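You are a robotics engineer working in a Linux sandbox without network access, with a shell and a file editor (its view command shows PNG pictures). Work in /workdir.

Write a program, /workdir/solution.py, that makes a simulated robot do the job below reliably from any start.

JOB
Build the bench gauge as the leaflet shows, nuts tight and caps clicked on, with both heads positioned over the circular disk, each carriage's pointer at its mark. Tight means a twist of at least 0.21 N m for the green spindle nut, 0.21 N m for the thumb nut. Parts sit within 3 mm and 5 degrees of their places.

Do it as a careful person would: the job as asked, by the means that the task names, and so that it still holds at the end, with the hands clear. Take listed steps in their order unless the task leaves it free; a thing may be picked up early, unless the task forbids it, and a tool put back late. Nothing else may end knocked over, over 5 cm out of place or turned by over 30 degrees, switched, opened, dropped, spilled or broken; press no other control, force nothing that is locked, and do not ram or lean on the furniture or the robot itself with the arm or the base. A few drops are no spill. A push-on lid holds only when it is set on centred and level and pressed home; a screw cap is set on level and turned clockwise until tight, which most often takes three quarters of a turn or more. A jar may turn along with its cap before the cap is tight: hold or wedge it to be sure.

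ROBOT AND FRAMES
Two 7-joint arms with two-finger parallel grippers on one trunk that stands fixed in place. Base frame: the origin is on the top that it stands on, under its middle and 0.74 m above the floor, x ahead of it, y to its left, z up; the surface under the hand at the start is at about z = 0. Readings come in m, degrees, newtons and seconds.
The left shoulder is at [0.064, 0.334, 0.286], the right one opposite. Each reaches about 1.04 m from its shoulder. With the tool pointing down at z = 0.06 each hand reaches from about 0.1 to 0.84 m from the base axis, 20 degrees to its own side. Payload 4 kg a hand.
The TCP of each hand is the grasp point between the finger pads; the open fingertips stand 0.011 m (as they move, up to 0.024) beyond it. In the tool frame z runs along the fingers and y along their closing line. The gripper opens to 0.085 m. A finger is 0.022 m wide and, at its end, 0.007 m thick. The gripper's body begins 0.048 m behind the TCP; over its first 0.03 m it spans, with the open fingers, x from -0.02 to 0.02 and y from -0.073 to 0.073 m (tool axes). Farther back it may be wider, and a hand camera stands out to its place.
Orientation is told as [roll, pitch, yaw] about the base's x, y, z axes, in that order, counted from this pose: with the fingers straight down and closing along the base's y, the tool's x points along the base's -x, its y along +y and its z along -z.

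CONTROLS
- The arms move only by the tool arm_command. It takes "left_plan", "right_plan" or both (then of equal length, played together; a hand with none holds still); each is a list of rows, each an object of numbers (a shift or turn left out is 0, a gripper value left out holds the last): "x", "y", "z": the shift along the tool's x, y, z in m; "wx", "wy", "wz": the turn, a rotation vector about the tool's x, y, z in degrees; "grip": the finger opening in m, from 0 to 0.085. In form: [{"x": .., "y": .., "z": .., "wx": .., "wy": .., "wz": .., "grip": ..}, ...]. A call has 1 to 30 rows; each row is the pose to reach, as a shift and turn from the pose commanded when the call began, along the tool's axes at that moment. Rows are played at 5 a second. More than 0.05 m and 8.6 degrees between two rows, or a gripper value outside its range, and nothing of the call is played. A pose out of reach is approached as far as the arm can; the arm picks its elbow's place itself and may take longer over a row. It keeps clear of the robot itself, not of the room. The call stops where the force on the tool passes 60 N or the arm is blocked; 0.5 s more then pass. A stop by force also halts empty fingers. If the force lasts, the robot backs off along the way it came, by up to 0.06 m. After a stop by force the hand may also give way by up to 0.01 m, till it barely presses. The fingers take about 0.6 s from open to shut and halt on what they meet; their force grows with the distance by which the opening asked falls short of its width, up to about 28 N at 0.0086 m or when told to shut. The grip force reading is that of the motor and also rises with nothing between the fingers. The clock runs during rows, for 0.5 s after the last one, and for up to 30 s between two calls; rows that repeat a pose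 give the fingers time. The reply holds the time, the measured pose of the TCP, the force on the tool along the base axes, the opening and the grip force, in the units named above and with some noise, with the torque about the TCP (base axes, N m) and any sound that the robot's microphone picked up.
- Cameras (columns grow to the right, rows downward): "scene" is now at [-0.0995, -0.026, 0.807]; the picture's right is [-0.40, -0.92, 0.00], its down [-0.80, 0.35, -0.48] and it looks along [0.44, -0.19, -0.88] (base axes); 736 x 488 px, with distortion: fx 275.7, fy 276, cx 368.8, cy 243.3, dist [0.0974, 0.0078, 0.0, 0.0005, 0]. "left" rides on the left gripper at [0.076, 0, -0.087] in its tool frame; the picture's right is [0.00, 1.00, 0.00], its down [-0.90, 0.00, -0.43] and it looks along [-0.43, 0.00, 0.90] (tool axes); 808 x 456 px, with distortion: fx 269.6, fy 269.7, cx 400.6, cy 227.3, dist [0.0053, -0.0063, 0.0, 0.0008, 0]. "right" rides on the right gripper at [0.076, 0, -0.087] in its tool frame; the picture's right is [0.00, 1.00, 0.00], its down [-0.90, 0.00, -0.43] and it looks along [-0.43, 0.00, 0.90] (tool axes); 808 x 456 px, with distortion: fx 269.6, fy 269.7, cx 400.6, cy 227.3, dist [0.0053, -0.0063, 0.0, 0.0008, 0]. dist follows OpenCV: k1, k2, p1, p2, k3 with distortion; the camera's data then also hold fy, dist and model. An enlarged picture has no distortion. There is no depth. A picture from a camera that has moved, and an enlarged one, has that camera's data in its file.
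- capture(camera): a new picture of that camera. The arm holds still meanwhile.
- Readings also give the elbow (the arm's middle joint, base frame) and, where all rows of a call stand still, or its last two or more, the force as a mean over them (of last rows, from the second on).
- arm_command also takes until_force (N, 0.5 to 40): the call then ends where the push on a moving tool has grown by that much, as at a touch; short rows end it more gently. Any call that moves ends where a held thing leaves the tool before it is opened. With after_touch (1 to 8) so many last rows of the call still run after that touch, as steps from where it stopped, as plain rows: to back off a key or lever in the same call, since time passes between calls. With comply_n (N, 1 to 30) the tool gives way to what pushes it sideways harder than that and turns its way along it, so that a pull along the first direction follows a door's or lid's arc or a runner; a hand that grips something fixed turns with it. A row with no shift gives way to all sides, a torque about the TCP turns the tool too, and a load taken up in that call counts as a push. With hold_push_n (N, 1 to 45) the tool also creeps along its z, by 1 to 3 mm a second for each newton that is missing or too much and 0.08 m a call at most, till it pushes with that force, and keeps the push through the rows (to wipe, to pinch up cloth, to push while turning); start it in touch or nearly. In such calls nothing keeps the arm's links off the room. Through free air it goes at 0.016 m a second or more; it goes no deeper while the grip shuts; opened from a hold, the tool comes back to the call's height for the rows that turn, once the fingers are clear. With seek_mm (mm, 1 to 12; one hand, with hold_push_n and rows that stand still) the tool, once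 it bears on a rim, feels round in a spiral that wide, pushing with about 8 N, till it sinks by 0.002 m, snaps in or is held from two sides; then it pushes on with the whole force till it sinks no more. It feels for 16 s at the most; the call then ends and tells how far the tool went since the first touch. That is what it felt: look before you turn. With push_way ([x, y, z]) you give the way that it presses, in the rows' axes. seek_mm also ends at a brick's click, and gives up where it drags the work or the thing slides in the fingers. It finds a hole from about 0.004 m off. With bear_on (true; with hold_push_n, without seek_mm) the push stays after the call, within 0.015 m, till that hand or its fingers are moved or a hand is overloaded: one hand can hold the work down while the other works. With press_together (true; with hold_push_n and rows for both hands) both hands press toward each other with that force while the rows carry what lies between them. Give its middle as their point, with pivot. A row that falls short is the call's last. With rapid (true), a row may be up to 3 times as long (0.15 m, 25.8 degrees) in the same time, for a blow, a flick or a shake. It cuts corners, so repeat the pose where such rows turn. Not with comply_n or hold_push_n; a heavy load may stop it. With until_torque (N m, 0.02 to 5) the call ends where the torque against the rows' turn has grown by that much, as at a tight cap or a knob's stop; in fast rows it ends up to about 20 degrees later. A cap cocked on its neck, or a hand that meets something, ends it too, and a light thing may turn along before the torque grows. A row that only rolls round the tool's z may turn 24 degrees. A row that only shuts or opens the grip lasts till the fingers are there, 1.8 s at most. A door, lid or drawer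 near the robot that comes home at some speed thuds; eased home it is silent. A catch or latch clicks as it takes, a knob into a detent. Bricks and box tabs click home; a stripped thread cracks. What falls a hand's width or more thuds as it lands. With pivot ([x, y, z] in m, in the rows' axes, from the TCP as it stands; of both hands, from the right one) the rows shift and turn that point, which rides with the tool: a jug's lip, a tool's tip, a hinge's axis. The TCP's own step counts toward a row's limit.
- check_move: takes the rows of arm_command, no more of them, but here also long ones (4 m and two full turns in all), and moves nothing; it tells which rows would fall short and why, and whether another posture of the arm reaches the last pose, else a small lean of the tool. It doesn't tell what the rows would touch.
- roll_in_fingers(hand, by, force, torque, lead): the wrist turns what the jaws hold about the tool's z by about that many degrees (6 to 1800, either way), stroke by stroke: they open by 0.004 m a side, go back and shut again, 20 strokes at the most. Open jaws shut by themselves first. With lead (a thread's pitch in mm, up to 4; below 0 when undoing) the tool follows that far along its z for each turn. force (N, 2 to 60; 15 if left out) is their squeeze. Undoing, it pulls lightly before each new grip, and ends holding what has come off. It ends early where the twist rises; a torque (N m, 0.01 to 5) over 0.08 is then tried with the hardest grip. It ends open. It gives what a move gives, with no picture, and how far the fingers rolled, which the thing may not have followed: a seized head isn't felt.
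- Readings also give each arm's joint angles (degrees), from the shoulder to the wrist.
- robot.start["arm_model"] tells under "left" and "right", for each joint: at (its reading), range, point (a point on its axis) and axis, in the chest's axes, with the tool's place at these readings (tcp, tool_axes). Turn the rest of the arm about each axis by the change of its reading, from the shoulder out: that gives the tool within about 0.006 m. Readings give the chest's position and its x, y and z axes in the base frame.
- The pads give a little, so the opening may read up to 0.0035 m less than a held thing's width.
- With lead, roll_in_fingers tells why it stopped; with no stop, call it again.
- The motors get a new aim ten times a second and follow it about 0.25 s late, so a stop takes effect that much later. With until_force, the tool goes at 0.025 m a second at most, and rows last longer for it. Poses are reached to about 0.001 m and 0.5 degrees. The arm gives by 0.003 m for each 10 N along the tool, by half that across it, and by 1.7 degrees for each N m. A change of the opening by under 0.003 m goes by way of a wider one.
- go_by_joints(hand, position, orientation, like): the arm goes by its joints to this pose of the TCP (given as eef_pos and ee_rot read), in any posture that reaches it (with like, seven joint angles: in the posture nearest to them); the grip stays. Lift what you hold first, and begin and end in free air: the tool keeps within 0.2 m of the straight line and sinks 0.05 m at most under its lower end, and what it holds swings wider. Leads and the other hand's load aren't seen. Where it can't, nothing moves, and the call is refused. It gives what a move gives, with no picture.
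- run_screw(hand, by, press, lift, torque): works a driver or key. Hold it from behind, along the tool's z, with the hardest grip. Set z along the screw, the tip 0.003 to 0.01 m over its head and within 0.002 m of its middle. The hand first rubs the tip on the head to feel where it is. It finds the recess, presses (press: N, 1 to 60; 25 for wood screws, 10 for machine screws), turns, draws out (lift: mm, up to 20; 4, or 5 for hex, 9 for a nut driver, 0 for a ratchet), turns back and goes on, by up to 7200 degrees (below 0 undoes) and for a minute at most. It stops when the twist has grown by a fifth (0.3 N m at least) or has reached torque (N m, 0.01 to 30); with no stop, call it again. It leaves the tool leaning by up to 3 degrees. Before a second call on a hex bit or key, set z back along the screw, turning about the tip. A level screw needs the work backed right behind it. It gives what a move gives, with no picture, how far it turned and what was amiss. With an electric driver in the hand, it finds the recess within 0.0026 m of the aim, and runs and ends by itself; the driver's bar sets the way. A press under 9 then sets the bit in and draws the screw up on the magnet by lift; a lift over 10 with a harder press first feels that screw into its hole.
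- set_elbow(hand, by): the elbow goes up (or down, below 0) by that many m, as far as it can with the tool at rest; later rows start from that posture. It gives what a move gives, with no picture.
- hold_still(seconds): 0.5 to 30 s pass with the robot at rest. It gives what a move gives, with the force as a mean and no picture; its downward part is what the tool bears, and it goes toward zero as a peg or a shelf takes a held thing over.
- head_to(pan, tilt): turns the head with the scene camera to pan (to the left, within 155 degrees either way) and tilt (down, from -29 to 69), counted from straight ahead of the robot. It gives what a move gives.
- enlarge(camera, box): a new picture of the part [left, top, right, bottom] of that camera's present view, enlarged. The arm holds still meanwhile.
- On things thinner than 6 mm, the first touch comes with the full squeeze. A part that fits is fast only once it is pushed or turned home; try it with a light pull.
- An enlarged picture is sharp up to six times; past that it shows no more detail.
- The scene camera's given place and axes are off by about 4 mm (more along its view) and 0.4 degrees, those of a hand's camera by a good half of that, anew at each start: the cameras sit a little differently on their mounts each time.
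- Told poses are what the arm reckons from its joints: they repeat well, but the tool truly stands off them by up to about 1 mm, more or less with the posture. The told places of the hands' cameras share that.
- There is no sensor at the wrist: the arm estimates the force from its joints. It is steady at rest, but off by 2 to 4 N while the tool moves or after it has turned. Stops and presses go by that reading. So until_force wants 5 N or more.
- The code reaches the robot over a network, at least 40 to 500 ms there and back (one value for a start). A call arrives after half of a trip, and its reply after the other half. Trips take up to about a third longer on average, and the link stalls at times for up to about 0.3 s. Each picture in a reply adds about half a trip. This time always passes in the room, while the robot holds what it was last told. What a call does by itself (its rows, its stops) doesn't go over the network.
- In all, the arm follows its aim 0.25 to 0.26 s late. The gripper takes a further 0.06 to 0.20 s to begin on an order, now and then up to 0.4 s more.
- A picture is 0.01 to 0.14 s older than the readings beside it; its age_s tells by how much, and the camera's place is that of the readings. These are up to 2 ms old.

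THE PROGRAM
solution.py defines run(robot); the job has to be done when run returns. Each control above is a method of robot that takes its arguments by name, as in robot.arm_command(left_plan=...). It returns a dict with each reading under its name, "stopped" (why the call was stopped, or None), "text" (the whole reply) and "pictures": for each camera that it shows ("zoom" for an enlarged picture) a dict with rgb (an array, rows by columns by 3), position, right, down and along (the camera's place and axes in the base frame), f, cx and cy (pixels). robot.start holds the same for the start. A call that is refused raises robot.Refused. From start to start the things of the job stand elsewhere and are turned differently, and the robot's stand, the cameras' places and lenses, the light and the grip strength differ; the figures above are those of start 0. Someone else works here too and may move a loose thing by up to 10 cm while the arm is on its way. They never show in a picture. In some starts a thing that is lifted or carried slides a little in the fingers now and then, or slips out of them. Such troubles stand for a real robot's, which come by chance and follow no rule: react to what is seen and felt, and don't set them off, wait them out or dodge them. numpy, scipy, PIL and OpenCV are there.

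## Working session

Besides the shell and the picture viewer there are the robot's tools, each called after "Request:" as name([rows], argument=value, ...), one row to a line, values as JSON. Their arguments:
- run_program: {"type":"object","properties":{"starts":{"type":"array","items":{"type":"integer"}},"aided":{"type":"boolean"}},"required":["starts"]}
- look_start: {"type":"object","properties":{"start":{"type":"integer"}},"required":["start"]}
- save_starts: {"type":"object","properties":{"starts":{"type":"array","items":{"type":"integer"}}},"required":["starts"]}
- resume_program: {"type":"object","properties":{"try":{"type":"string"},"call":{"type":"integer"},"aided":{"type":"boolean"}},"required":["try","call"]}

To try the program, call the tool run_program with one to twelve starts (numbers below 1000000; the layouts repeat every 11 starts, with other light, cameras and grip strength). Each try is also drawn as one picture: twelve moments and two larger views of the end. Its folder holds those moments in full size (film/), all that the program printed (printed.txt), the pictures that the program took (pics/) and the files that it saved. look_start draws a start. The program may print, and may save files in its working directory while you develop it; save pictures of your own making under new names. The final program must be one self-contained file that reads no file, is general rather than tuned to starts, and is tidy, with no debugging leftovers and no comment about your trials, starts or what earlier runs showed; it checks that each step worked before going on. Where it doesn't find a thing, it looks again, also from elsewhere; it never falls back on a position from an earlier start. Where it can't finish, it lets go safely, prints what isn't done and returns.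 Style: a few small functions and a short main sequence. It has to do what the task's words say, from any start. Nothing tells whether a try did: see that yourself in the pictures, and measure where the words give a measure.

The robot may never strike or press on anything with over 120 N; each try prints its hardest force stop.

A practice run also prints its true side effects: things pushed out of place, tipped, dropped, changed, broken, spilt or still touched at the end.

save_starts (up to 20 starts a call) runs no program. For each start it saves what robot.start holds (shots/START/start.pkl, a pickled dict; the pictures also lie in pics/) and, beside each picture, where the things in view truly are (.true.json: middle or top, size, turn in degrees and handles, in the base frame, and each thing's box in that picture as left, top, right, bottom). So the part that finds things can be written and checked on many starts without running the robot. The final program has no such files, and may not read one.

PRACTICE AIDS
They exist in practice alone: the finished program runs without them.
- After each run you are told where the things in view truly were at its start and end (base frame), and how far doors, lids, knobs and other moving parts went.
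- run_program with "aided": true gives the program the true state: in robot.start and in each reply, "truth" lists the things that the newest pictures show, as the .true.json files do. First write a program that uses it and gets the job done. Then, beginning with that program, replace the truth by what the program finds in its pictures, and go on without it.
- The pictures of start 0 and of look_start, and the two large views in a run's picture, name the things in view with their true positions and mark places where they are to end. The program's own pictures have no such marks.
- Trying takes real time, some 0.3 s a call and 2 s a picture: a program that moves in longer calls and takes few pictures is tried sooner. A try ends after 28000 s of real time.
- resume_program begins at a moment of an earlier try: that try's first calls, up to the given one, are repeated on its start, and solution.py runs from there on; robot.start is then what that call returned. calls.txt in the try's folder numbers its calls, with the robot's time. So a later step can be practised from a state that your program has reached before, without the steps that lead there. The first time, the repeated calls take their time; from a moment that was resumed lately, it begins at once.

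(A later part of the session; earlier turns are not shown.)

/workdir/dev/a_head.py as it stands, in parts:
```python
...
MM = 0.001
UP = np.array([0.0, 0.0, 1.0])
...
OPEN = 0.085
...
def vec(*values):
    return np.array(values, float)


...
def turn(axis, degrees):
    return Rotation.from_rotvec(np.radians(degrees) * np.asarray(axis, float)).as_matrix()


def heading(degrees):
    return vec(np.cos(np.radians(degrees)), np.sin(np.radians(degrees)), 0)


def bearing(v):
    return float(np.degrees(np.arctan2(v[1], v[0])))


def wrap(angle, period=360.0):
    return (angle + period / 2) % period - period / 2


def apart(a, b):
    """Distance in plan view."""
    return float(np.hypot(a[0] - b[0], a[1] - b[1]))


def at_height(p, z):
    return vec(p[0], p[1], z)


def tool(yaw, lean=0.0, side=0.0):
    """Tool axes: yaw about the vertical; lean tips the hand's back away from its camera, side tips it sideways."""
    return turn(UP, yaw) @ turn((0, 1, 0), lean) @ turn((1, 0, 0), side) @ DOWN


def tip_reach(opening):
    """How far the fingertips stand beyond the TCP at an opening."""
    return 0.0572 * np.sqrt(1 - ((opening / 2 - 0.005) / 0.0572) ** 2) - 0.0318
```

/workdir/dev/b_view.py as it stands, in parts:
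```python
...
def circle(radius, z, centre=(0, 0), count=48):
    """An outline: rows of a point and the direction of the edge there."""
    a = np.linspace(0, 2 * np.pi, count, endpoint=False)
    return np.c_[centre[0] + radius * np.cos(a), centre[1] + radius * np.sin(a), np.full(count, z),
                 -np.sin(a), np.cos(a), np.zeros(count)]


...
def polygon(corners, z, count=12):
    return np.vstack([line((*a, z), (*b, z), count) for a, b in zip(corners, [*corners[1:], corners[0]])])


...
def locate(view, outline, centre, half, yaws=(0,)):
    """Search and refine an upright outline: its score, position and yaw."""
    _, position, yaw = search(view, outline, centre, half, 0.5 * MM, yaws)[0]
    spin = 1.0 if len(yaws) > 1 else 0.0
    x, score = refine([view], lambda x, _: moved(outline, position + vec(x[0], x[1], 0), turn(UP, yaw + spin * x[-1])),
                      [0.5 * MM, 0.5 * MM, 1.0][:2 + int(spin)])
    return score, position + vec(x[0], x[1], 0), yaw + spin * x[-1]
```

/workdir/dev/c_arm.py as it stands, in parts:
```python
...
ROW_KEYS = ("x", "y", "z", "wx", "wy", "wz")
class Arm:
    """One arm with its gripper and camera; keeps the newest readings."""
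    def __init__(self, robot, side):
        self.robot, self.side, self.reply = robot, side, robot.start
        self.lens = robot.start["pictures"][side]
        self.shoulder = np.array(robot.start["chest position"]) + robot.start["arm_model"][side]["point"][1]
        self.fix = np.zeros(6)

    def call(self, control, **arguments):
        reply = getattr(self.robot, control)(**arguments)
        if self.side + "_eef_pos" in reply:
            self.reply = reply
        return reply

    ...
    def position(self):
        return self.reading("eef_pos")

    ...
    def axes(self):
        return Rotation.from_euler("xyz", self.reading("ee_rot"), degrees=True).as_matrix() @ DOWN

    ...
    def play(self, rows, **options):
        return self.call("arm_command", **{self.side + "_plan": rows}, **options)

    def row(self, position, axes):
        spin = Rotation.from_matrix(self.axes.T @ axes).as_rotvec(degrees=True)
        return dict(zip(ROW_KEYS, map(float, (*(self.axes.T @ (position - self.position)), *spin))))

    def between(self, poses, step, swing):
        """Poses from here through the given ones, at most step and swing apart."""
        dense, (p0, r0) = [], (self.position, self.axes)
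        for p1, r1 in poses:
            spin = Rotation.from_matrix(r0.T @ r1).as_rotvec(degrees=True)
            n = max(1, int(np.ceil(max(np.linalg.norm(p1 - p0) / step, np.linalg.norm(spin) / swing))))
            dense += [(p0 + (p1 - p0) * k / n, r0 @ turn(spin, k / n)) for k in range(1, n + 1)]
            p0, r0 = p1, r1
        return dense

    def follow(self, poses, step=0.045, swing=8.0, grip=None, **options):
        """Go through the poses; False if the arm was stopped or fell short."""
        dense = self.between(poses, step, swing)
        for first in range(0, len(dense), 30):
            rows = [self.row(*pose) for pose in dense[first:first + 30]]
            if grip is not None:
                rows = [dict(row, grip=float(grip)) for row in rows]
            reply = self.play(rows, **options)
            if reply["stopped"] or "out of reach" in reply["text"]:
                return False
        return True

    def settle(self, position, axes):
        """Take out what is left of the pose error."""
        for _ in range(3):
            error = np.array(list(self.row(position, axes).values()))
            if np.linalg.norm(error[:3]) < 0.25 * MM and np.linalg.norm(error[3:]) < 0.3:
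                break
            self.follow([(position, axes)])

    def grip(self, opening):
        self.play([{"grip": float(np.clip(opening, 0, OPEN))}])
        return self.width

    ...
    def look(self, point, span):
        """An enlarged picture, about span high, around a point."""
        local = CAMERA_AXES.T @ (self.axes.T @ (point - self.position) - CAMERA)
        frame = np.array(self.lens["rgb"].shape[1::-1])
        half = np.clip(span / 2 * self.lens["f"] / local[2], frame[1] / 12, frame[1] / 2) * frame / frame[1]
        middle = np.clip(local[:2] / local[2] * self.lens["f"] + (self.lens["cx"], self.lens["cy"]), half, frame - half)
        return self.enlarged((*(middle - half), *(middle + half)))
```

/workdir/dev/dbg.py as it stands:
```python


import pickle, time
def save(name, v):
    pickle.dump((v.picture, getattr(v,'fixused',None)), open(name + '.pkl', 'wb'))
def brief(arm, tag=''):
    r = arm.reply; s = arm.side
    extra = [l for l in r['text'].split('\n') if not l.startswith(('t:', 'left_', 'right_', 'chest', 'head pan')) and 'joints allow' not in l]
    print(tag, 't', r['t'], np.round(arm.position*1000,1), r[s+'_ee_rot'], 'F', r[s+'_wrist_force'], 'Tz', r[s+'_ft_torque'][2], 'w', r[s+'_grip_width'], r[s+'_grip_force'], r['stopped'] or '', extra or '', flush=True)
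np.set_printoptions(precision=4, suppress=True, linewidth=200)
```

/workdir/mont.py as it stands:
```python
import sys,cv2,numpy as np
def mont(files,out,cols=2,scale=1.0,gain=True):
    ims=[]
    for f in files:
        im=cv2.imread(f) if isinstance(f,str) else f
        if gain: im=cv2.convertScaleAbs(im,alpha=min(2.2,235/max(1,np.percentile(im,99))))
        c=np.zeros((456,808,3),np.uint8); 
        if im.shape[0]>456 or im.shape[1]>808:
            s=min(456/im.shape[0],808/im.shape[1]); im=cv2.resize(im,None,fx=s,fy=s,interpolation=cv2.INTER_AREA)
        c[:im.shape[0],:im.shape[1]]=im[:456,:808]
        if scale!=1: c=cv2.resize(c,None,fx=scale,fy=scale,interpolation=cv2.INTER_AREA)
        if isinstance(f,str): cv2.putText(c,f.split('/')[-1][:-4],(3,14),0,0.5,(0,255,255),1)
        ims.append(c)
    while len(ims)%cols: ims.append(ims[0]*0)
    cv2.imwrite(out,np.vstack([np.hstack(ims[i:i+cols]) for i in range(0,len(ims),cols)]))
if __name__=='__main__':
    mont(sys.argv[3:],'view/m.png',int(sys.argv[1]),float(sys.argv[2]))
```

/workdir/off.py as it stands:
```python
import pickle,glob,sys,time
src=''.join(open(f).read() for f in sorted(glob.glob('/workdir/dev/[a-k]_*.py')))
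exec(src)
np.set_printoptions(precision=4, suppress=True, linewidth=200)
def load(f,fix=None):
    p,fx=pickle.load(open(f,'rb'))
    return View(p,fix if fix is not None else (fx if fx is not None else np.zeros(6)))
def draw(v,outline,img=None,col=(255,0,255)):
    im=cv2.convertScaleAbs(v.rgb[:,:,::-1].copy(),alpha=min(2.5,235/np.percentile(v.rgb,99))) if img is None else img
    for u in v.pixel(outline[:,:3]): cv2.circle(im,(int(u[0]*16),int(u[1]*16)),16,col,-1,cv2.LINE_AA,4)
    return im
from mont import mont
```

```bash
cd /workdir; python3 - <<'E'
s=open('dev/c_arm.py').read()
s=s.replace('''        self.fix = np.zeros(6)

''','''        self.fix = np.zeros(6)
        self.aim = self.position, self.axes     # the commanded pose, which rows count from

''')
s=s.replace('''    def row(self, position, axes):
        spin = Rotation.from_matrix(self.axes.T @ axes).as_rotvec(degrees=True)
        return dict(zip(ROW_KEYS, map(float, (*(self.axes.T @ (position - self.position)), *spin))))
''','''    def row(self, position, axes):
        p0, r0 = self.aim
        return dict(zip(ROW_KEYS, map(float, (*(r0.T @ (position - p0)), *swing_between(r0, axes)))))

    def reaim(self, position=None, axes=None):
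        """Pull the reckoned aim toward the readings: a little after a free move to a pose, else all the way."""
        if position is None or np.linalg.norm(self.position - position) > 3 * MM:
            self.aim = self.position, self.axes
        else:
            self.aim = position + 0.35 * (self.position - position), axes @ turn(swing_between(axes, self.axes), 0.35)
''')
s=s.replace("dense, (p0, r0) = [], (self.position, self.axes)","dense, (p0, r0) = [], self.aim")
s=s.replace("spin = Rotation.from_matrix(r0.T @ r1).as_rotvec(degrees=True)","spin = swing_between(r0, r1)")
s=s.replace('''            if reply["stopped"] or "out of reach" in reply["text"]:
                return False
''','''            if reply["stopped"] or "out of reach" in reply["text"]:
                self.reaim()
                return False
            self.reaim(*dense[first:first + 30][-1])
''')
s=s.replace('''        for _ in range(3):
            error = np.array(list(self.row(position, axes).values()))
            if np.linalg.norm(error[:3]) < 0.25 * MM and np.linalg.norm(error[3:]) < 0.3:
                break
            self.follow([(position, axes)])
''','''        for _ in range(4):
            if apart(self.position, position) < 0.45 * MM:
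                break
            self.follow([(position, axes)])
''')
open('dev/c_arm.py','w').write(s)
s=open('dev/a_head.py').read()
s=s.replace('''def heading(''','''def swing_between(a, b):
    """The rotation vector, in degrees and in a's axes, that takes axes a to axes b."""
    return Rotation.from_matrix(a.T @ b).as_rotvec(degrees=True)


def heading(''').replace('- 0.0318','- 0.0322')
open('dev/a_head.py','w').write(s)
E
cat > dev/phys.py <<'E'
def ring2(ro,ri,z): return np.vstack([circle(ro*MM,z*MM),circle(ri*MM,z*MM,count=24)])
TRI=[(0.016*np.cos(a),0.016*np.sin(a)) for a in np.radians([0,120,240])]
BR=np.vstack([polygon([(-.0585,-.018),(.0585,-.018),(.0585,.018),(-.0585,.018)],0.012),circle(.0115,.012,(.0408,0),24),circle(.0035,.012,(-.0061,0),16),circle(.0046,.012,(-.0347,0),16)])
K={'brass spacer ring':(48,2,ring2(23.5,14.5,10)),'small turntable':(43.5,12,np.vstack([circle(.021,.028),polygon(TRI,.028)])),
'disk rest':(16,6,circle(.0072,.018)),'small circular disk':(32,8,ring2(15.5,5,20)),'clamp collar':(32,2,ring2(15.5,5,10)),
'green spindle nut':(33,4,ring2(16,5,15)),'thumb nut':(30,4,ring2(14.5,5,15)),'head bracket':(36,2,BR),
'small sensor head':(44,64,circle(.021,.088)),'small arm head':(32,74,circle(.0155,.100)),'lamp cap':(22,6,circle(.0102,.022)),'filter cap':(22,6,circle(.0102,.022))}
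def yawof(A): return (bearing(-A.axes[:,0]) - bearing(A.position-A.shoulder))%360+bearing(A.position-A.shoulder)
def travel(A,p,yaw,z=0.27,fast=True,grip=None):
    y0=yawof(A); p0=A.aim[0]; z=max(z,p[2])
    n=int(abs(yaw-y0)//90)+1
    poses=[(at_height(p0,max(z,p0[2])),tool(y0))]+[(at_height(p0+(p-p0)*k/n,z),tool(y0+(yaw-y0)*k/n)) for k in range(1,n+1)]+[(p,tool(yaw))]
    ok=A.follow(poses,0.12,22,rapid=True,grip=grip) if fast else A.follow(poses)
    if not ok: brief(A,'TRAVEL FAILED')
N=[0]
def pick(A,name,c,yaw=180,gyaw=None):
    d,tips,out=K[name]; c=at_height(c,0)
    z=tips*MM+tip_reach(d*MM)
    travel(A,at_height(c,z+0.09),yaw,grip=min(OPEN,(d+30)*MM)); A.play([{}])
    v=A.look(c+out[0,2]*UP,0.15 if d in(36,43.5) else 0.07); N[0]+=1; save(f'{N[0]:02d}_{name[-6:]}',v)
    yaws=range(0,360,4) if d==36 else range(0,120,4) if d==43.5 else (0,)
    s,p,a=locate(v,out,c,0.01,yaws); print('PICK',name,round(s,2),(p-c)*1000,round(a,1))
    if gyaw: yaw=gyaw(a)
    A.follow([(at_height(p,z+0.05),tool(yaw)),(at_height(p,z),tool(yaw))],0.03,grip=min(OPEN,(d+14)*MM)); A.settle(at_height(p,z),tool(yaw))
    A.grip(0); brief(A,'gripped')
    off=A.axes.T@(p-A.position); off[1]=0; print('off',off*1000)
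    A.follow([(at_height(p,z+0.04),tool(yaw))]); brief(A,'lifted')
    return off,yaw,a
def place(A,off,seat,top,yaw,force=8,z=0.27):
    R=tool(yaw); hover=at_height(seat,top+0.004)-R@off
    travel(A,hover+0.02*UP,yaw,z,fast=False); A.follow([(hover,R)],0.01); A.settle(hover,R); brief(A,'hover'); print('err',(A.position-hover)*1000)
    N[0]+=1; save(f'{N[0]:02d}_held',A.look(A.position+R@off+0.005*UP,0.08))
    A.follow([(seat-R@off-0.003*UP,R)],0.004,until_force=force); A.reply['stopped']=bool(A.reply['stopped']); A.reply['text']=''; brief(A,'down'); print('  foot z',(A.position+R@off)[2]*1000,'seat',seat[2]*1000)
def release(A):
    A.grip(A.width+0.012); A.follow([(A.aim[0]+0.05*UP,A.aim[1])])
def screw(A,lead):
    for i in range(5):
        r=A.call('roll_in_fingers',hand=A.side,by=1800,force=15,torque=0.3,lead=lead); brief(A,'roll')
        if 'twist' in r['text'] or 'tight' in r['text']: break
    A.reaim()
def run(robot):
    t0=time.time()
    L,R=Arm(robot,'left'),Arm(robot,'right')
    T={}
    for t in robot.start['truth']: T.setdefault(t['name'],[]).append(vec(*t['centre']))
    R.fix=vec(-0.15,1.53,-4.05,0.875,-7.04,-0.19)*1e-3; L.fix=vec(.84,-.19,-3.39,-.43,2.785,.73)*1e-3
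    SR=vec(0.3237,-0.1695,0); SL=vec(0.3247,-0.1702,0)
    parkL=lambda: travel(L,vec(0.35,0.25,0.3),180); parkR=lambda: travel(R,vec(0.35,-0.55,0.3),180)
    parkL()
    off,y,a=pick(R,'brass spacer ring',T['brass spacer ring'][0]); place(R,off,SR+0.038*UP,0.118,180); release(R)
    off,y,a=pick(R,'small turntable',T['small turntable'][0],gyaw=lambda a:180+wrap(a-180,120)); place(R,off,SR+0.048*UP,0.118,180); release(R)
    for c,ang in zip(T['disk rest'],(180,60,300)):
        off,y,a=pick(R,'disk rest',c); place(R,off,SR+0.0485*heading(ang)+0.056*UP,0.067,180 if ang==180 else ang%180+ (180 if ang==60 else 0) ); release(R)
    travel(R,SR+0.2*UP,180,grip=OPEN); save('rests',R.look(SR+0.06*UP,0.14))
    parkR()
    off,y,a=pick(L,'small circular disk',T['small circular disk'][0]); place(L,off,SL+0.076*UP,0.118,180); release(L)
    off,y,a=pick(L,'clamp collar',T['clamp collar'][0]); place(L,off,SL+0.096*UP,0.118,180); release(L)
    off,y,a=pick(L,'green spindle nut',T['green spindle nut'][0]); place(L,off,SL+0.106*UP,0.118,180,6)
    screw(L,1.25); release(L)
    travel(L,SL+0.2*UP,180,grip=OPEN); save('nut',L.look(SL+0.1*UP,0.14))
    print(time.time()-t0)
E
cat dev/a_head.py dev/b_view.py dev/c_arm.py dev/dbg.py dev/phys.py > solution.py
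```

```text
(no output)
```

Request:
run_program(starts=[0], aided=true)

```text
start 0: the program ran to its end; ended at 347 s after 135 calls; force stops 0; side effects: none; picture: runs/011_start0/film.png
truly, at the start (base frame, m): brass spacer ring middle [0.482, -0.213, 0.005], turned 149.0 degrees; small turntable middle [0.433, -0.516, 0.014], turned -126.0 degrees; disk rest middle [0.25, -0.442, 0.009], turned 99.0 degrees; disk rest middle [0.502, -0.308, 0.009], turned -5.0 degrees; disk rest middle [0.276, -0.391, 0.009], turned 25.0 degrees; small circular disk middle [0.389, 0.133, 0.01], turned 87.0 degrees; clamp collar middle [0.482, -0.028, 0.005], turned -81.0 degrees; small arm head middle [0.228, 0.144, 0.055], turned -18.0 degrees; head bracket middle [0.253, -0.649, 0.006], turned 51.0 degrees; small sensor head middle [0.212, 0.248, 0.049], turned 138.0 degrees; green spindle nut middle [0.463, -0.134, 0.008], turned -65.0 degrees; thumb nut middle [0.286, 0.134, 0.008], turned 56.0 degrees; lamp cap middle [0.454, -0.286, 0.011], turned -76.0 degrees; thumb nut middle [0.453, 0.233, 0.008], turned -12.0 degrees; filter cap middle [0.446, -0.082, 0.011], turned -32.0 degrees; red carriage middle [0.248, -0.305, 0.148], slid to 0.0 (shut 0.0, open 0.105)
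truly, at the end (base frame, m): brass spacer ring middle [0.326, -0.169, 0.045], turned 149.0 degrees; small turntable middle [0.325, -0.17, 0.064], turned -149.0 degrees; disk rest middle [0.276, -0.171, 0.069], turned 101.0 degrees; disk rest middle [0.349, -0.127, 0.069], turned 47.0 degrees; disk rest middle [0.339, -0.199, 0.068], turned 24.0 degrees; small circular disk middle [0.325, -0.171, 0.088], turned 87.0 degrees; clamp collar middle [0.325, -0.171, 0.103], turned -76.0 degrees; head bracket middle [0.14, -0.439, 0.006], turned 89.0 degrees; small arm head middle [0.228, 0.144, 0.055], turned -18.0 degrees; head bracket middle [0.253, -0.649, 0.006], turned 51.0 degrees; small sensor head middle [0.212, 0.248, 0.049], turned 138.0 degrees; green spindle nut middle [0.325, -0.17, 0.115], turned -104.0 degrees; thumb nut middle [0.286, 0.134, 0.008], turned 56.0 degrees; lamp cap middle [0.454, -0.286, 0.011], turned -76.0 degrees; thumb nut middle [0.453, 0.233, 0.008], turned -12.0 degrees; filter cap middle [0.446, -0.082, 0.011], turned -32.0 degrees
truly, parts that move: red carriage slides from 0 (shut) to 105 (open) mm: 0 at the start, 0 to 5.5 on the way, 5.5 at the end; blue carriage slides from 0 (shut) to 105 (open) mm: 0 at the start, 0 to 0 on the way, 0 at the end
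9  
hover t 103.6 [ 348.1 -211.7  101.6] [-0.2, -0.1, 120.1] F [0.3, 0.7, 0.4] Tz -0.12 w 0.0161 27.8  
err [ 0.1827 -0.2544 -0.3005]
down t 104.9 [ 348.2 -211.3   99.5] [-0.2, -0.1, 120.1] F [-0.6, 0.2, 0.6] Tz 0.08 w 0.0161 27.7 True ['']
  foot z 68.59954944906744 seat 56.0
PICK small circular disk 0.42 [-0.2136  0.0659  0.    ] 0.0
gripped t 116.8 [388.9 133.4  32. ] [-0.3, 0.0, 180.0] F [0.0, 0.5, 2.6] Tz 0.05 w 0.0319 27.7  
off [-0.1136  0.     31.9978]
lifted t 117.5 [388.  132.8  72. ] [-0.1, 0.0, -180.0] F [-1.4, 3.5, 0.4] Tz -0.14 w 0.0319 27.9  
hover t 125.2 [ 324.7 -170.8  154. ] [0.0, 0.5, 180.0] F [-1.3, 2.4, 0.9] Tz 0.08 w 0.0319 27.8  
err [-0.1136 -0.6     0.0022]
down t 128.8 [ 325.  -170.5  110.3] [-0.1, 0.5, -180.0] F [-1.0, -1.5, -0.5] Tz 0.02 w 0.0319 27.7 True ['']
  foot z 78.30218813239634 seat 76.0
PICK clamp collar 0.44 [-0.4776  0.3556  0.    ] 0.0
gripped t 138.7 [481.5 -27.6  25.9] [0.2, -0.2, -180.0] F [1.4, -1.7, 0.2] Tz -0.02 w 0.0317 27.7  
off [ 0.1128  0.     25.8998]
lifted t 139.4 [481.2 -28.3  65.8] [0.0, 0.2, -180.0] F [0.5, -1.6, -0.5] Tz -0.03 w 0.0317 27.9  
hover t 146.5 [ 324.9 -170.   148.4] [0.0, -0.2, -179.8] F [-1.0, -1.3, -0.1] Tz -0.14 w 0.0307 28.0  
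err [0.3128 0.2    0.5002]
down t 149.1 [ 324.7 -170.8  123.9] [0.0, -0.2, -179.8] F [0.6, 1.7, 1.1] Tz 0.21 w 0.0307 27.5 True ['']
  foot z 98.00023883639983 seat 96.0
PICK green spindle nut 0.54 [-0.6761 -0.4697  0.    ] 0.0
gripped t 157.9 [ 462.2 -134.3   28. ] [0.3, 0.0, 179.8] F [1.0, -0.5, -1.3] Tz 0.09 w 0.0329 28.0  
off [ 0.1245  0.     28.0005]
lifted t 158.6 [ 462.9 -134.    68.5] [0.1, 0.1, 179.9] F [1.5, 0.3, -1.9] Tz 0.06 w 0.0329 27.7  
hover t 162.7 [ 324.5 -170.2  149.3] [0.1, 0.0, 179.9] F [0.6, -0.1, 1.2] Tz 0.16 w 0.0329 27.1  
err [-0.0755  0.     -0.7005]
down t 164.2 [ 324.8 -170.1  143.4] [0.1, 0.1, 179.9] F [0.1, -0.2, -0.7] Tz 0.06 w 0.0329 27.7 True ['']
  foot z 115.39949765412867 seat 106.0
roll t 228.8 [ 325.2 -170.4  140.5] [0.5, -0.4, -70.1] F [0.3, -2.0, -3.6] Tz -0.16 w 0.0487 0.0  ['fingers rolled: 970.0', 'strokes: 6']
roll t 288.3 [ 325.2 -170.2  138. ] [-0.1, -0.5, -70.3] F [1.8, -3.4, -3.1] Tz -0.24 w 0.0492 0.0  ['fingers rolled: 720.0', 'strokes: 5']
roll t 341.6 [ 325.3 -169.3  136.8] [-0.7, 0.0, 31.8] F [1.1, -1.8, -2.1] Tz -0.23 w 0.048 0.1 the twist at the wrist rose to the torque asked for ['fingers rolled: 476.0', 'strokes: 5', 'stopped: the twist at the wrist rose to the torque asked for']
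565.5482585430145
```

```bash
cd /workdir; cut -c1-420 runs/011_start0/printed.txt
```

```text
PICK brass spacer ring 0.44 [-1.5895  1.3317  0.    ] 0.0
gripped t 11.0 [ 480.4 -211.8   23.7] [0.1, 0.1, 179.9] F [-0.9, 1.1, 4.1] Tz 0.16 w 0.048 28.4  
off [-0.0311  0.     23.6997]
lifted t 11.7 [ 480.6 -210.9   64.7] [0.1, 0.2, 179.9] F [1.5, 0.5, 3.1] Tz 0.03 w 0.048 27.7  
hover t 19.0 [ 323.  -169.4  145.4] [0.0, 0.0, 179.9] F [1.2, 0.4, 3.9] Tz 0.16 w 0.048 28.1  
err [-0.7311  0.1    -0.2997]
down t 23.9 [ 324.6 -169.    69.2] [0.0, 0.0, 179.9] F [-0.2, -0.3, -0.5] Tz 0.14 w 0.048 27.7 True ['']
  foot z 45.500284146735716 seat 38.0
PICK small turntable 0.58 [-1.0574  0.655   0.    ] 84.7
gripped t 33.0 [ 432.2 -515.3   34.5] [-0.1, 0.0, -155.3] F [-0.8, -0.7, 0.5] Tz 0.09 w 0.0439 27.4  
off [-0.2527  0.     34.5001]
lifted t 33.8 [ 431.2 -515.    74.2] [-0.1, 0.0, -155.2] F [-1.3, -0.6, -4.1] Tz -0.04 w 0.0439 27.4  
hover t 38.7 [ 324.1 -169.9  155.9] [0.1, 0.2, -180.0] F [-0.2, 0.4, -3.6] Tz 0.02 w 0.0439 27.8  
err [ 0.1473 -0.4    -0.6001]
down t 43.5 [ 324.3 -169.9   84.4] [0.0, 0.2, -180.0] F [-0.6, -0.7, -2.8] Tz 0.01 w 0.0439 27.7 True ['']
  foot z 49.899936120168704 seat 48.0
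PICK disk rest 0.49 [-1.8401  0.0543  0.    ] 0.0
gripped t 59.6 [ 251.4 -444.    37.6] [-0.2, -0.7, -179.9] F [0.1, -1.1, 1.3] Tz 0.13 w 0.0156 27.3  
off [-2.7769  0.     37.6437]
lifted t 60.5 [ 248.6 -441.6   70.7] [-0.1, 0.2, 179.6] F [0.3, -1.2, -1.0] Tz 0.02 w 0.0156 27.2  
hover t 66.3 [ 278.3 -169.7  109.1] [-0.1, 0.0, -180.0] F [0.8, -0.6, 1.0] Tz 0.16 w 0.0156 27.8  
err [ 0.3231 -0.2     0.4563]
down t 68.1 [ 277.3 -169.5   96.8] [-0.1, 0.0, -179.9] F [-1.2, 0.9, 1.0] Tz -0.23 w 0.0156 27.4 True ['']
  foot z 59.15630484206556 seat 56.0
PICK disk rest 0.53 [-1.6051  1.491   0.    ] 0.0
gripped t 79.4 [ 501.  -306.1   30.7] [0.0, 0.0, -179.9] F [-1.7, -0.9, -1.2] Tz -0.19 w 0.0161 27.9  
off [-0.6058  0.     30.7   ]
lifted t 80.2 [ 500.4 -306.    71.8] [0.0, 0.1, -180.0] F [-0.3, -0.3, -0.7] Tz -0.24 w 0.0161 28.2  
hover t 85.2 [ 348.5 -126.9  101.6] [-0.2, -0.2, -120.2] F [-1.0, -0.3, -2.0] Tz -0.1 w 0.0156 27.7  
err [ 0.2471  0.0731 -0.1   ]
down t 86.9 [ 348.6 -127.    90.7] [0.1, -0.1, -120.2] F [-0.1, 0.3, 1.2] Tz 0.01 w 0.0156 27.4 True ['']
  foot z 60.00000000000001 seat 56.0
PICK disk rest 0.44 [5.519 0.593 0.   ] 0.0
gripped t 97.1 [ 281.4 -390.6   30.9] [-0.1, 0.1, -179.9] F [0.5, -0.1, 0.3] Tz -0.05 w 0.0161 28.0  
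off [ 0.0654  0.     30.9005]
lifted t 97.9 [ 282.1 -390.1   70.7] [0.0, 0.1, -179.9] F [0.3, -0.7, -0.5] Tz -0.1 w 0.0161 27.9  
hover t 103.6 [ 348.1 -211.7  101.6] [-0.2, -0.1, 120.1] F [0.3, 0.7, 0.4] Tz -0.12 w 0.0161 27.8  
err [ 0.1827 -0.2544 -0.3005]
down t 104.9 [ 348.2 -211.3   99.5] [-0.2, -0.1, 120.1] F [-0.6, 0.2, 0.6] Tz 0.08 w 0.0161 27.7 True ['']
  foot z 68.59954944906744 seat 56.0
PICK small circular disk 0.42 [-0.2136  0.0659  0.    ] 0.0
gripped t 116.8 [388.9 133.4  32. ] [-0.3, 0.0, 180.0] F [0.0, 0.5, 2.6] Tz 0.05 w 0.0319 27.7  
off [-0.1136  0.     31.9978]
lifted t 117.5 [388.  132.8  72. ] [-0.1, 0.0, -180.0] F [-1.4, 3.5, 0.4] Tz -0.14 w 0.0319 27.9  
hover t 125.2 [ 324.7 -170.8  154. ] [0.0, 0.5, 180.0] F [-1.3, 2.4, 0.9] Tz 0.08 w 0.0319 27.8  
err [-0.1136 -0.6     0.0022]
down t 128.8 [ 325.  -170.5  110.3] [-0.1, 0.5, -180.0] F [-1.0, -1.5, -0.5] Tz 0.02 w 0.0319 27.7 True ['']
  foot z 78.30218813239634 seat 76.0
PICK clamp collar 0.44 [-0.4776  0.3556  0.    ] 0.0
gripped t 138.7 [481.5 -27.6  25.9] [0.2, -0.2, -180.0] F [1.4, -1.7, 0.2] Tz -0.02 w 0.0317 27.7  
off [ 0.1128  0.     25.8998]
lifted t 139.4 [481.2 -28.3  65.8] [0.0, 0.2, -180.0] F [0.5, -1.6, -0.5] Tz -0.03 w 0.0317 27.9  
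hover t 146.5 [ 324.9 -170.   148.4] [0.0, -0.2, -179.8] F [-1.0, -1.3, -0.1] Tz -0.14 w 0.0307 28.0  
err [0.3128 0.2    0.5002]
down t 149.1 [ 324.7 -170.8  123.9] [0.0, -0.2, -179.8] F [0.6, 1.7, 1.1] Tz 0.21 w 0.0307 27.5 True ['']
  foot z 98.00023883639983 seat 96.0
PICK green spindle nut 0.54 [-0.6761 -0.4697  0.    ] 0.0
gripped t 157.9 [ 462.2 -134.3   28. ] [0.3, 0.0, 179.8] F [1.0, -0.5, -1.3] Tz 0.09 w 0.0329 28.0  
off [ 0.1245  0.     28.0005]
lifted t 158.6 [ 462.9 -134.    68.5] [0.1, 0.1, 179.9] F [1.5, 0.3, -1.9] Tz 0.06 w 0.0329 27.7  
hover t 162.7 [ 324.5 -170.2  149.3] [0.1, 0.0, 179.9] F [0.6, -0.1, 1.2] Tz 0.16 w 0.0329 27.1  
err [-0.0755  0.     -0.7005]
down t 164.2 [ 324.8 -170.1  143.4] [0.1, 0.1, 179.9] F [0.1, -0.2, -0.7] Tz 0.06 w 0.0329 27.7 True ['']
  foot z 115.39949765412867 seat 106.0
roll t 228.8 [ 325.2 -170.4  140.5] [0.5, -0.4, -70.1] F [0.3, -2.0, -3.6] Tz -0.16 w 0.0487 0.0  ['fingers rolled: 970.0', 'strokes: 6']
roll t 288.3 [ 325.2 -170.2  138. ] [-0.1, -0.5, -70.3] F [1.8, -3.4, -3.1] Tz -0.24 w 0.0492 0.0  ['fingers rolled: 720.0', 'strokes: 5']
roll t 341.6 [ 325.3 -169.3  136.8] [-0.7, 0.0, 31.8] F [1.1, -1.8, -2.1] Tz -0.23 w 0.048 0.1 the twist at the wrist rose to the torque asked for ['fingers rolled: 476.0', 'strokes: 5', 'stopped: the twist at the wrist rose to the torque asked for']
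565.5482585430145
```

```bash
cd /workdir
for s in 0 1 3 6 9; do stat -c '%y %n' runs/007_start$s/{arm0.png,sensor2.png,printed.txt}; done; ls runs/011_start0 | head -40 | tr '\n' ' '; python3 - <<'E'
exec(open('off.py').read())
fs=sorted(glob.glob('runs/011_start0/*.pkl'))
mont([load(f).rgb[:,:,::-1] for f in fs if any(k in f for k in ('02_','04_','05_','09_','10_','11_','12_','16_','rests'))],'view/m.png',3,0.62)
E
```

```text
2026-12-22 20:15:14.096376257 +0000 runs/007_start0/arm0.png
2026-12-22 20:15:41.520377414 +0000 runs/007_start0/sensor2.png
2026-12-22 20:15:40.381087868 +0000 runs/007_start0/printed.txt
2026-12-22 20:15:11.700376156 +0000 runs/007_start1/arm0.png
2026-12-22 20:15:39.872377345 +0000 runs/007_start1/sensor2.png
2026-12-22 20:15:38.796377299 +0000 runs/007_start1/printed.txt
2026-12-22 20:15:10.724376115 +0000 runs/007_start3/arm0.png
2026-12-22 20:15:39.020377309 +0000 runs/007_start3/sensor2.png
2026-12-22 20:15:37.888377261 +0000 runs/007_start3/printed.txt
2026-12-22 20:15:32.776377045 +0000 runs/007_start6/arm0.png
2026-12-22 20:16:02.208378287 +0000 runs/007_start6/sensor2.png
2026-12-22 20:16:01.042367856 +0000 runs/007_start6/printed.txt
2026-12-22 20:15:15.212376304 +0000 runs/007_start9/arm0.png
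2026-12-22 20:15:48.096377691 +0000 runs/007_start9/sensor2.png
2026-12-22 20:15:46.736377634 +0000 runs/007_start9/printed.txt
01_r ring.pkl 02_held.pkl 03_ntable.pkl 04_held.pkl 05_k rest.pkl 06_held.pkl 07_k rest.pkl 08_held.pkl 09_k rest.pkl 10_held.pkl 11_r disk.pkl 12_held.pkl 13_collar.pkl 14_held.pkl 15_le nut.pkl 16_held.pkl calls.txt film film.png nut.pkl pics printed.txt rests.pkl solution.py 
```

View /workdir/view/m.png

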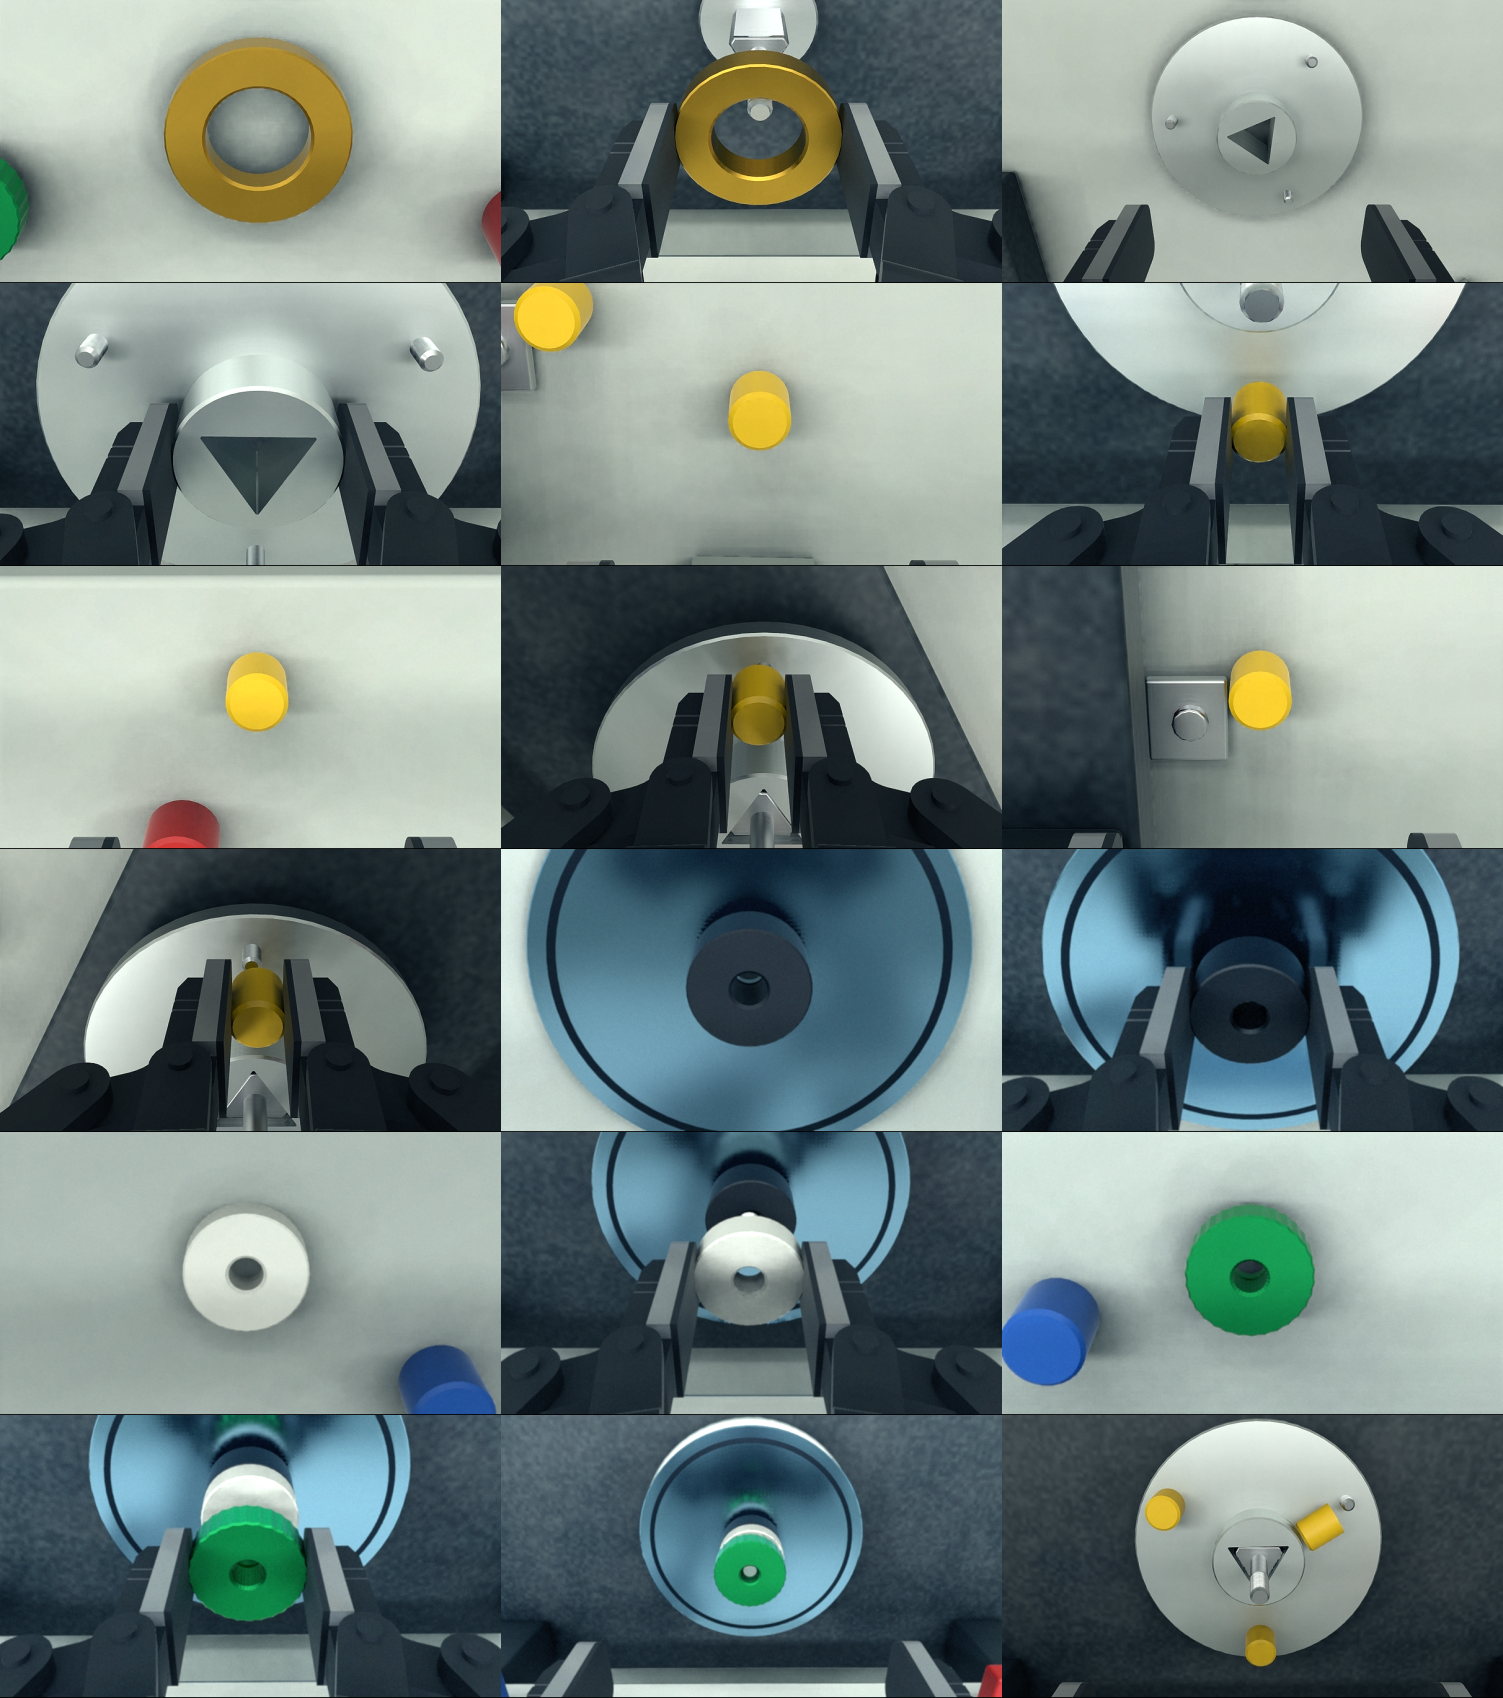

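```bash
cd /workdir; python3 - <<'E'
s=open('dev/phys.py').read()
s=s[:s.index('def run(robot):')]
s+='''
def strokes(A,centre,n=12):
    z=A.position[2]
    az=bearing(A.position-A.shoulder)
    w=A.width
    for k in range(n):
        y0=yawof(A); span=y0-(az+25)
        m=int(np.ceil(span/24))
        rows=[{'wz':span*i/m,'z':0.00125*span*i/m/360} for i in range(1,m+1)]
        r=A.play(rows,until_torque=0.2); brief(A,'fwd')
        A.reaim()
        if r['stopped']: break
        span=az+335-yawof(A); m=int(np.ceil(span/24))
        r=A.play([{'grip':w+0.01}]+[{'wz':-span*i/m} for i in range(1,m+1)]+[{'wz':-span}]+[{'wz':-span,'grip':0.0}]); brief(A,'back')
def run(robot):
    t0=time.time()
    robot.start['pictures']={s:dict(f=269.6,cx=400.6,cy=227.3,rgb=np.zeros((456,808,3))) for s in('left','right')}
    robot.start['arm_model']={'left':{'point':[0,[0.06,0.33,0]]},'right':{'point':[0,[0.06,-0.33,0]]}}
    L,R=Arm(robot,'left'),Arm(robot,'right')
    R.fix=vec(-0.15,1.53,-4.05,0.875,-7.04,-0.19)*1e-3; L.fix=vec(.84,-.19,-3.39,-.43,2.785,.73)*1e-3
    SR=vec(0.3237,-0.1695,0); SL=vec(0.3247,-0.1702,0)
    parkL=lambda: travel(L,vec(0.35,0.25,0.3),180); parkR=lambda: travel(R,vec(0.35,-0.55,0.3),180)
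    for A,S,y0,y1 in ((L,SL,0.135,0.04),(R,SR,-0.1295,-0.04)):
        p=S+vec(-0.054,y0,0.147+tip_reach(0.056))
        travel(A,p+0.04*UP,180,grip=0.07); A.follow([(p,tool(180))],0.02); A.grip(0); brief(A,'car')
        A.follow([(p+vec(0,y1-y0,0),tool(180))],0.01); brief(A,'slid'); release(A)
        if A is L: parkL()
    for k,(d,yaw) in enumerate([((-0.07,0,.27),180),((-0.07,-0.04,.25),90),((-0.07,-0.04,.25),180),((-0.07,0.04,.25),180),((-0.07,0.04,.25),270)]):
        travel(R,SR+d,yaw,0.25,grip=OPEN); R.play([{}]); save(f'car{k}',R.look(SR+vec(-0.085,d[1],0.155),0.15 if k==0 else 0.11))
    for c,y in ((vec(0.253,-0.649,0),-0.04),):
        off,yw,a=pick(R,'head bracket',c,gyaw=lambda a:180+wrap(a-180,180)); print(yw,a)
        place(R,off,SR+vec(-0.076+0.0347,y,0.155),0.176,(yw-a)%360 if abs(wrap(yw-a))>90 else 0); release(R)
    travel(R,SR+vec(-0.05,-0.04,0.25),180,grip=OPEN); save('br',R.look(SR+vec(-0.04,-0.04,0.165),0.14))
    parkR()
    off,y,a=pick(L,'thumb nut',vec(0.453,0.233,0)); place(L,off,SL+vec(-0.076,-0.04,0.167),0.178,270,6)
    strokes(L,None); screw(L,1.25); release(L)
    off,y,a=pick(L,'small arm head',vec(0.228,0.144,0)); place(L,off,SL+vec(0,-0.04,0.107),0.168,180,z=0.3); release(L)
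    travel(L,SL+vec(0,-0.04,0.3),180,grip=OPEN); save('head',L.look(SL+vec(0,-0.04,0.2),0.1))
    off,y,a=pick(L,'lamp cap',vec(0.454,-0.286,0)); place(L,off,SL+vec(0,-0.04,0.204),0.218,180,8,z=0.3)
    L.play([{}]*3,hold_push_n=15); brief(L,'push'); L.reaim()
    L.play([{}]*3,hold_push_n=25); brief(L,'push'); L.reaim()
    L.play([{'z':-0.002},{'z':-0.002},{'z':-0.002}]); brief(L,'unload'); L.reaim()
    release(L)
    travel(L,SL+vec(0,-0.04,0.3),180,grip=OPEN); save('cap',L.look(SL+vec(0,-0.04,0.2),0.1))
    print(time.time()-t0)
'''
open('dev/phys2.py','w').write(s)
E
cat dev/a_head.py dev/b_view.py dev/c_arm.py dev/dbg.py dev/phys2.py > solution.py; tail -3 runs/011_start0/calls.txt
```

```text
133 343.5 s arm_command
134 346.7 s arm_command
135 346.7 s enlarge
```

Request:
resume_program(try="011_start0", call=135)

```text
start 0: the program ran to its end; ended at 510 s after 108 calls; force stops 0; side effects: none; picture: runs/012_start0/film.png
truly, at the start (base frame, m): brass spacer ring middle [0.482, -0.213, 0.005], turned 149.0 degrees; small turntable middle [0.433, -0.516, 0.014], turned -126.0 degrees; disk rest middle [0.25, -0.442, 0.009], turned 99.0 degrees; disk rest middle [0.502, -0.308, 0.009], turned -5.0 degrees; disk rest middle [0.276, -0.391, 0.009], turned 25.0 degrees; small circular disk middle [0.389, 0.133, 0.01], turned 87.0 degrees; clamp collar middle [0.482, -0.028, 0.005], turned -81.0 degrees; small arm head middle [0.228, 0.144, 0.055], turned -18.0 degrees; head bracket middle [0.253, -0.649, 0.006], turned 51.0 degrees; small sensor head middle [0.212, 0.248, 0.049], turned 138.0 degrees; green spindle nut middle [0.463, -0.134, 0.008], turned -65.0 degrees; thumb nut middle [0.286, 0.134, 0.008], turned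 56.0 degrees; lamp cap middle [0.454, -0.286, 0.011], turned -76.0 degrees; thumb nut middle [0.453, 0.233, 0.008], turned -12.0 degrees; filter cap middle [0.446, -0.082, 0.011], turned -32.0 degrees; red carriage middle [0.248, -0.305, 0.148], slid to 0.0 (shut 0.0, open 0.105)
truly, at the end (base frame, m): brass spacer ring middle [0.326, -0.169, 0.045], turned 149.0 degrees; small turntable middle [0.325, -0.17, 0.064], turned -149.0 degrees; disk rest middle [0.276, -0.171, 0.069], turned 101.0 degrees; disk rest middle [0.349, -0.127, 0.069], turned 47.0 degrees; disk rest middle [0.339, -0.199, 0.068], turned 24.0 degrees; small circular disk middle [0.325, -0.171, 0.088], turned 87.0 degrees; clamp collar middle [0.325, -0.171, 0.103], turned -76.0 degrees; head bracket middle [0.14, -0.439, 0.006], turned 89.0 degrees; small arm head middle [0.325, -0.21, 0.155], turned -4.0 degrees; head bracket middle [0.284, -0.21, 0.161], turned 90.0 degrees; green spindle nut middle [0.325, -0.17, 0.115], turned -104.0 degrees; thumb nut middle [0.286, 0.134, 0.008], turned 56.0 degrees; lamp cap middle [0.332, -0.21, 0.213], turned -77.0 degrees; thumb nut middle [0.5, 0.197, 0.008], turned -8.0 degrees; filter cap middle [0.446, -0.082, 0.011], turned -32.0 degrees; red carriage middle [0.248, -0.21, 0.148], slid to 0.0946 (shut 0.0, open 0.105)
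truly, parts that move: red carriage slides from 0 (shut) to 105 (open) mm: 0 at the start, 0 to 94.9 on the way, 94.6 at the end; blue carriage slides from 0 (shut) to 105 (open) mm: 0 at the start, 0 to 93.2 on the way, 93.2 at the end
 22.6 the jaws are shut, and hold nothing ['fingers rolled: 0.0', 'strokes: 0', 'stopped: the jaws are shut, and hold nothing']
roll t 453.2 [360.1  24.6 261.1] [1.4, 0.8, 179.9] F [-0.3, 0.3, 0.7] Tz 0.16 w 0.0 22.7 the jaws are shut, and hold nothing ['fingers rolled: 0.0', 'strokes: 0', 'stopped: the jaws are shut, and hold nothing']
roll t 455.3 [360.1  24.6 261.1] [1.4, 0.8, 179.9] F [-0.4, 0.3, 0.6] Tz 0.17 w 0.0 22.6 the jaws are shut, and hold nothing ['fingers rolled: 0.0', 'strokes: 0', 'stopped: the jaws are shut, and hold nothing']
PICK small arm head 0.51 [-0.768   0.5024  0.    ] 0.0
gripped t 465.7 [227.4 143.7  98.3] [-0.2, -0.1, -179.9] F [1.4, 1.1, 1.6] Tz 0.09 w 0.0319 27.4  
off [ 0.0049  0.     98.3023]
lifted t 466.5 [227.  143.8 137.7] [0.1, 0.2, -179.9] F [0.5, 0.7, 0.0] Tz -0.01 w 0.0319 27.9  
hover t 476.2 [ 325.  -210.8  270.4] [0.1, 0.0, -180.0] F [1.8, 0.2, -1.1] Tz 0.01 w 0.0317 27.8  
err [ 0.3049 -0.6     0.0977]
down t 480.5 [ 324.8 -209.9  203. ] [-0.2, 0.1, -179.9] F [-1.1, 1.7, 2.1] Tz 0.24 w 0.0317 28.1  ['']
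  foot z 104.69765587831606 seat 107.0
TRAVEL FAILED t 487.2 [ 392.8 -249.5  283.8] [0.2, -0.1, 180.0] F [-0.5, 0.2, 1.2] Tz 0.22 w 0.0523 0.1  ['left hand out of reach, approached as far as the arm can: row 3 (row 3: joint 4 at its end (1 is at the shoulder); short by 0.073 m and 0.0 degrees)']
PICK lamp cap 0.66 [-0.7622 -0.349   0.    ] 0.0
gripped t 492.9 [ 453.4 -286.3   31.2] [-0.1, 0.1, 179.9] F [-1.6, 0.2, 0.3] Tz 0.23 w 0.0216 27.5  
off [-0.2166  0.     31.1995]
lifted t 494.0 [ 452.8 -285.6   70.3] [0.1, 0.2, 179.9] F [-1.5, -0.8, -0.1] Tz 0.17 w 0.0216 27.8  
TRAVEL FAILED t 495.3 [ 452.  -284.2   89.6] [0.3, 0.3, 179.9] F [-1.3, -0.1, 0.7] Tz 0.09 w 0.0216 27.8  ['left hand out of reach, approached as far as the arm can: row 1 (row 1: joint 4 at its end (1 is at the shoulder); short by 0.02 m and 0.0 degrees)']
hover t 500.3 [ 325.2 -210.1  252.6] [0.2, -0.1, 180.0] F [0.3, 0.1, -0.1] Tz 0.12 w 0.0216 27.4  
err [ 0.2834  0.1    -0.5995]
down t 502.1 [ 325.8 -210.5  234. ] [0.2, 0.0, -180.0] F [-1.3, 0.1, 3.0] Tz 0.01 w 0.0216 27.8  ['']
  foot z 202.80046409418884 seat 204.0
push t 503.3 [ 326.4 -210.8  233.2] [0.5, 0.4, -179.9] F [-2.3, 1.0, 13.0] Tz 0.04 w 0.0216 27.8  
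push t 504.4 [ 328.4 -210.3  227.8] [0.5, 0.7, -180.0] F [0.2, -1.4, 18.6] Tz 0.1 w 0.0216 27.6  ['heard: snap']
unload t 505.6 [ 328.5 -210.2  227.7] [0.5, 0.6, -179.9] F [0.0, -1.5, 16.5] Tz 0.12 w 0.0216 28.1  
241.0495364665985
```

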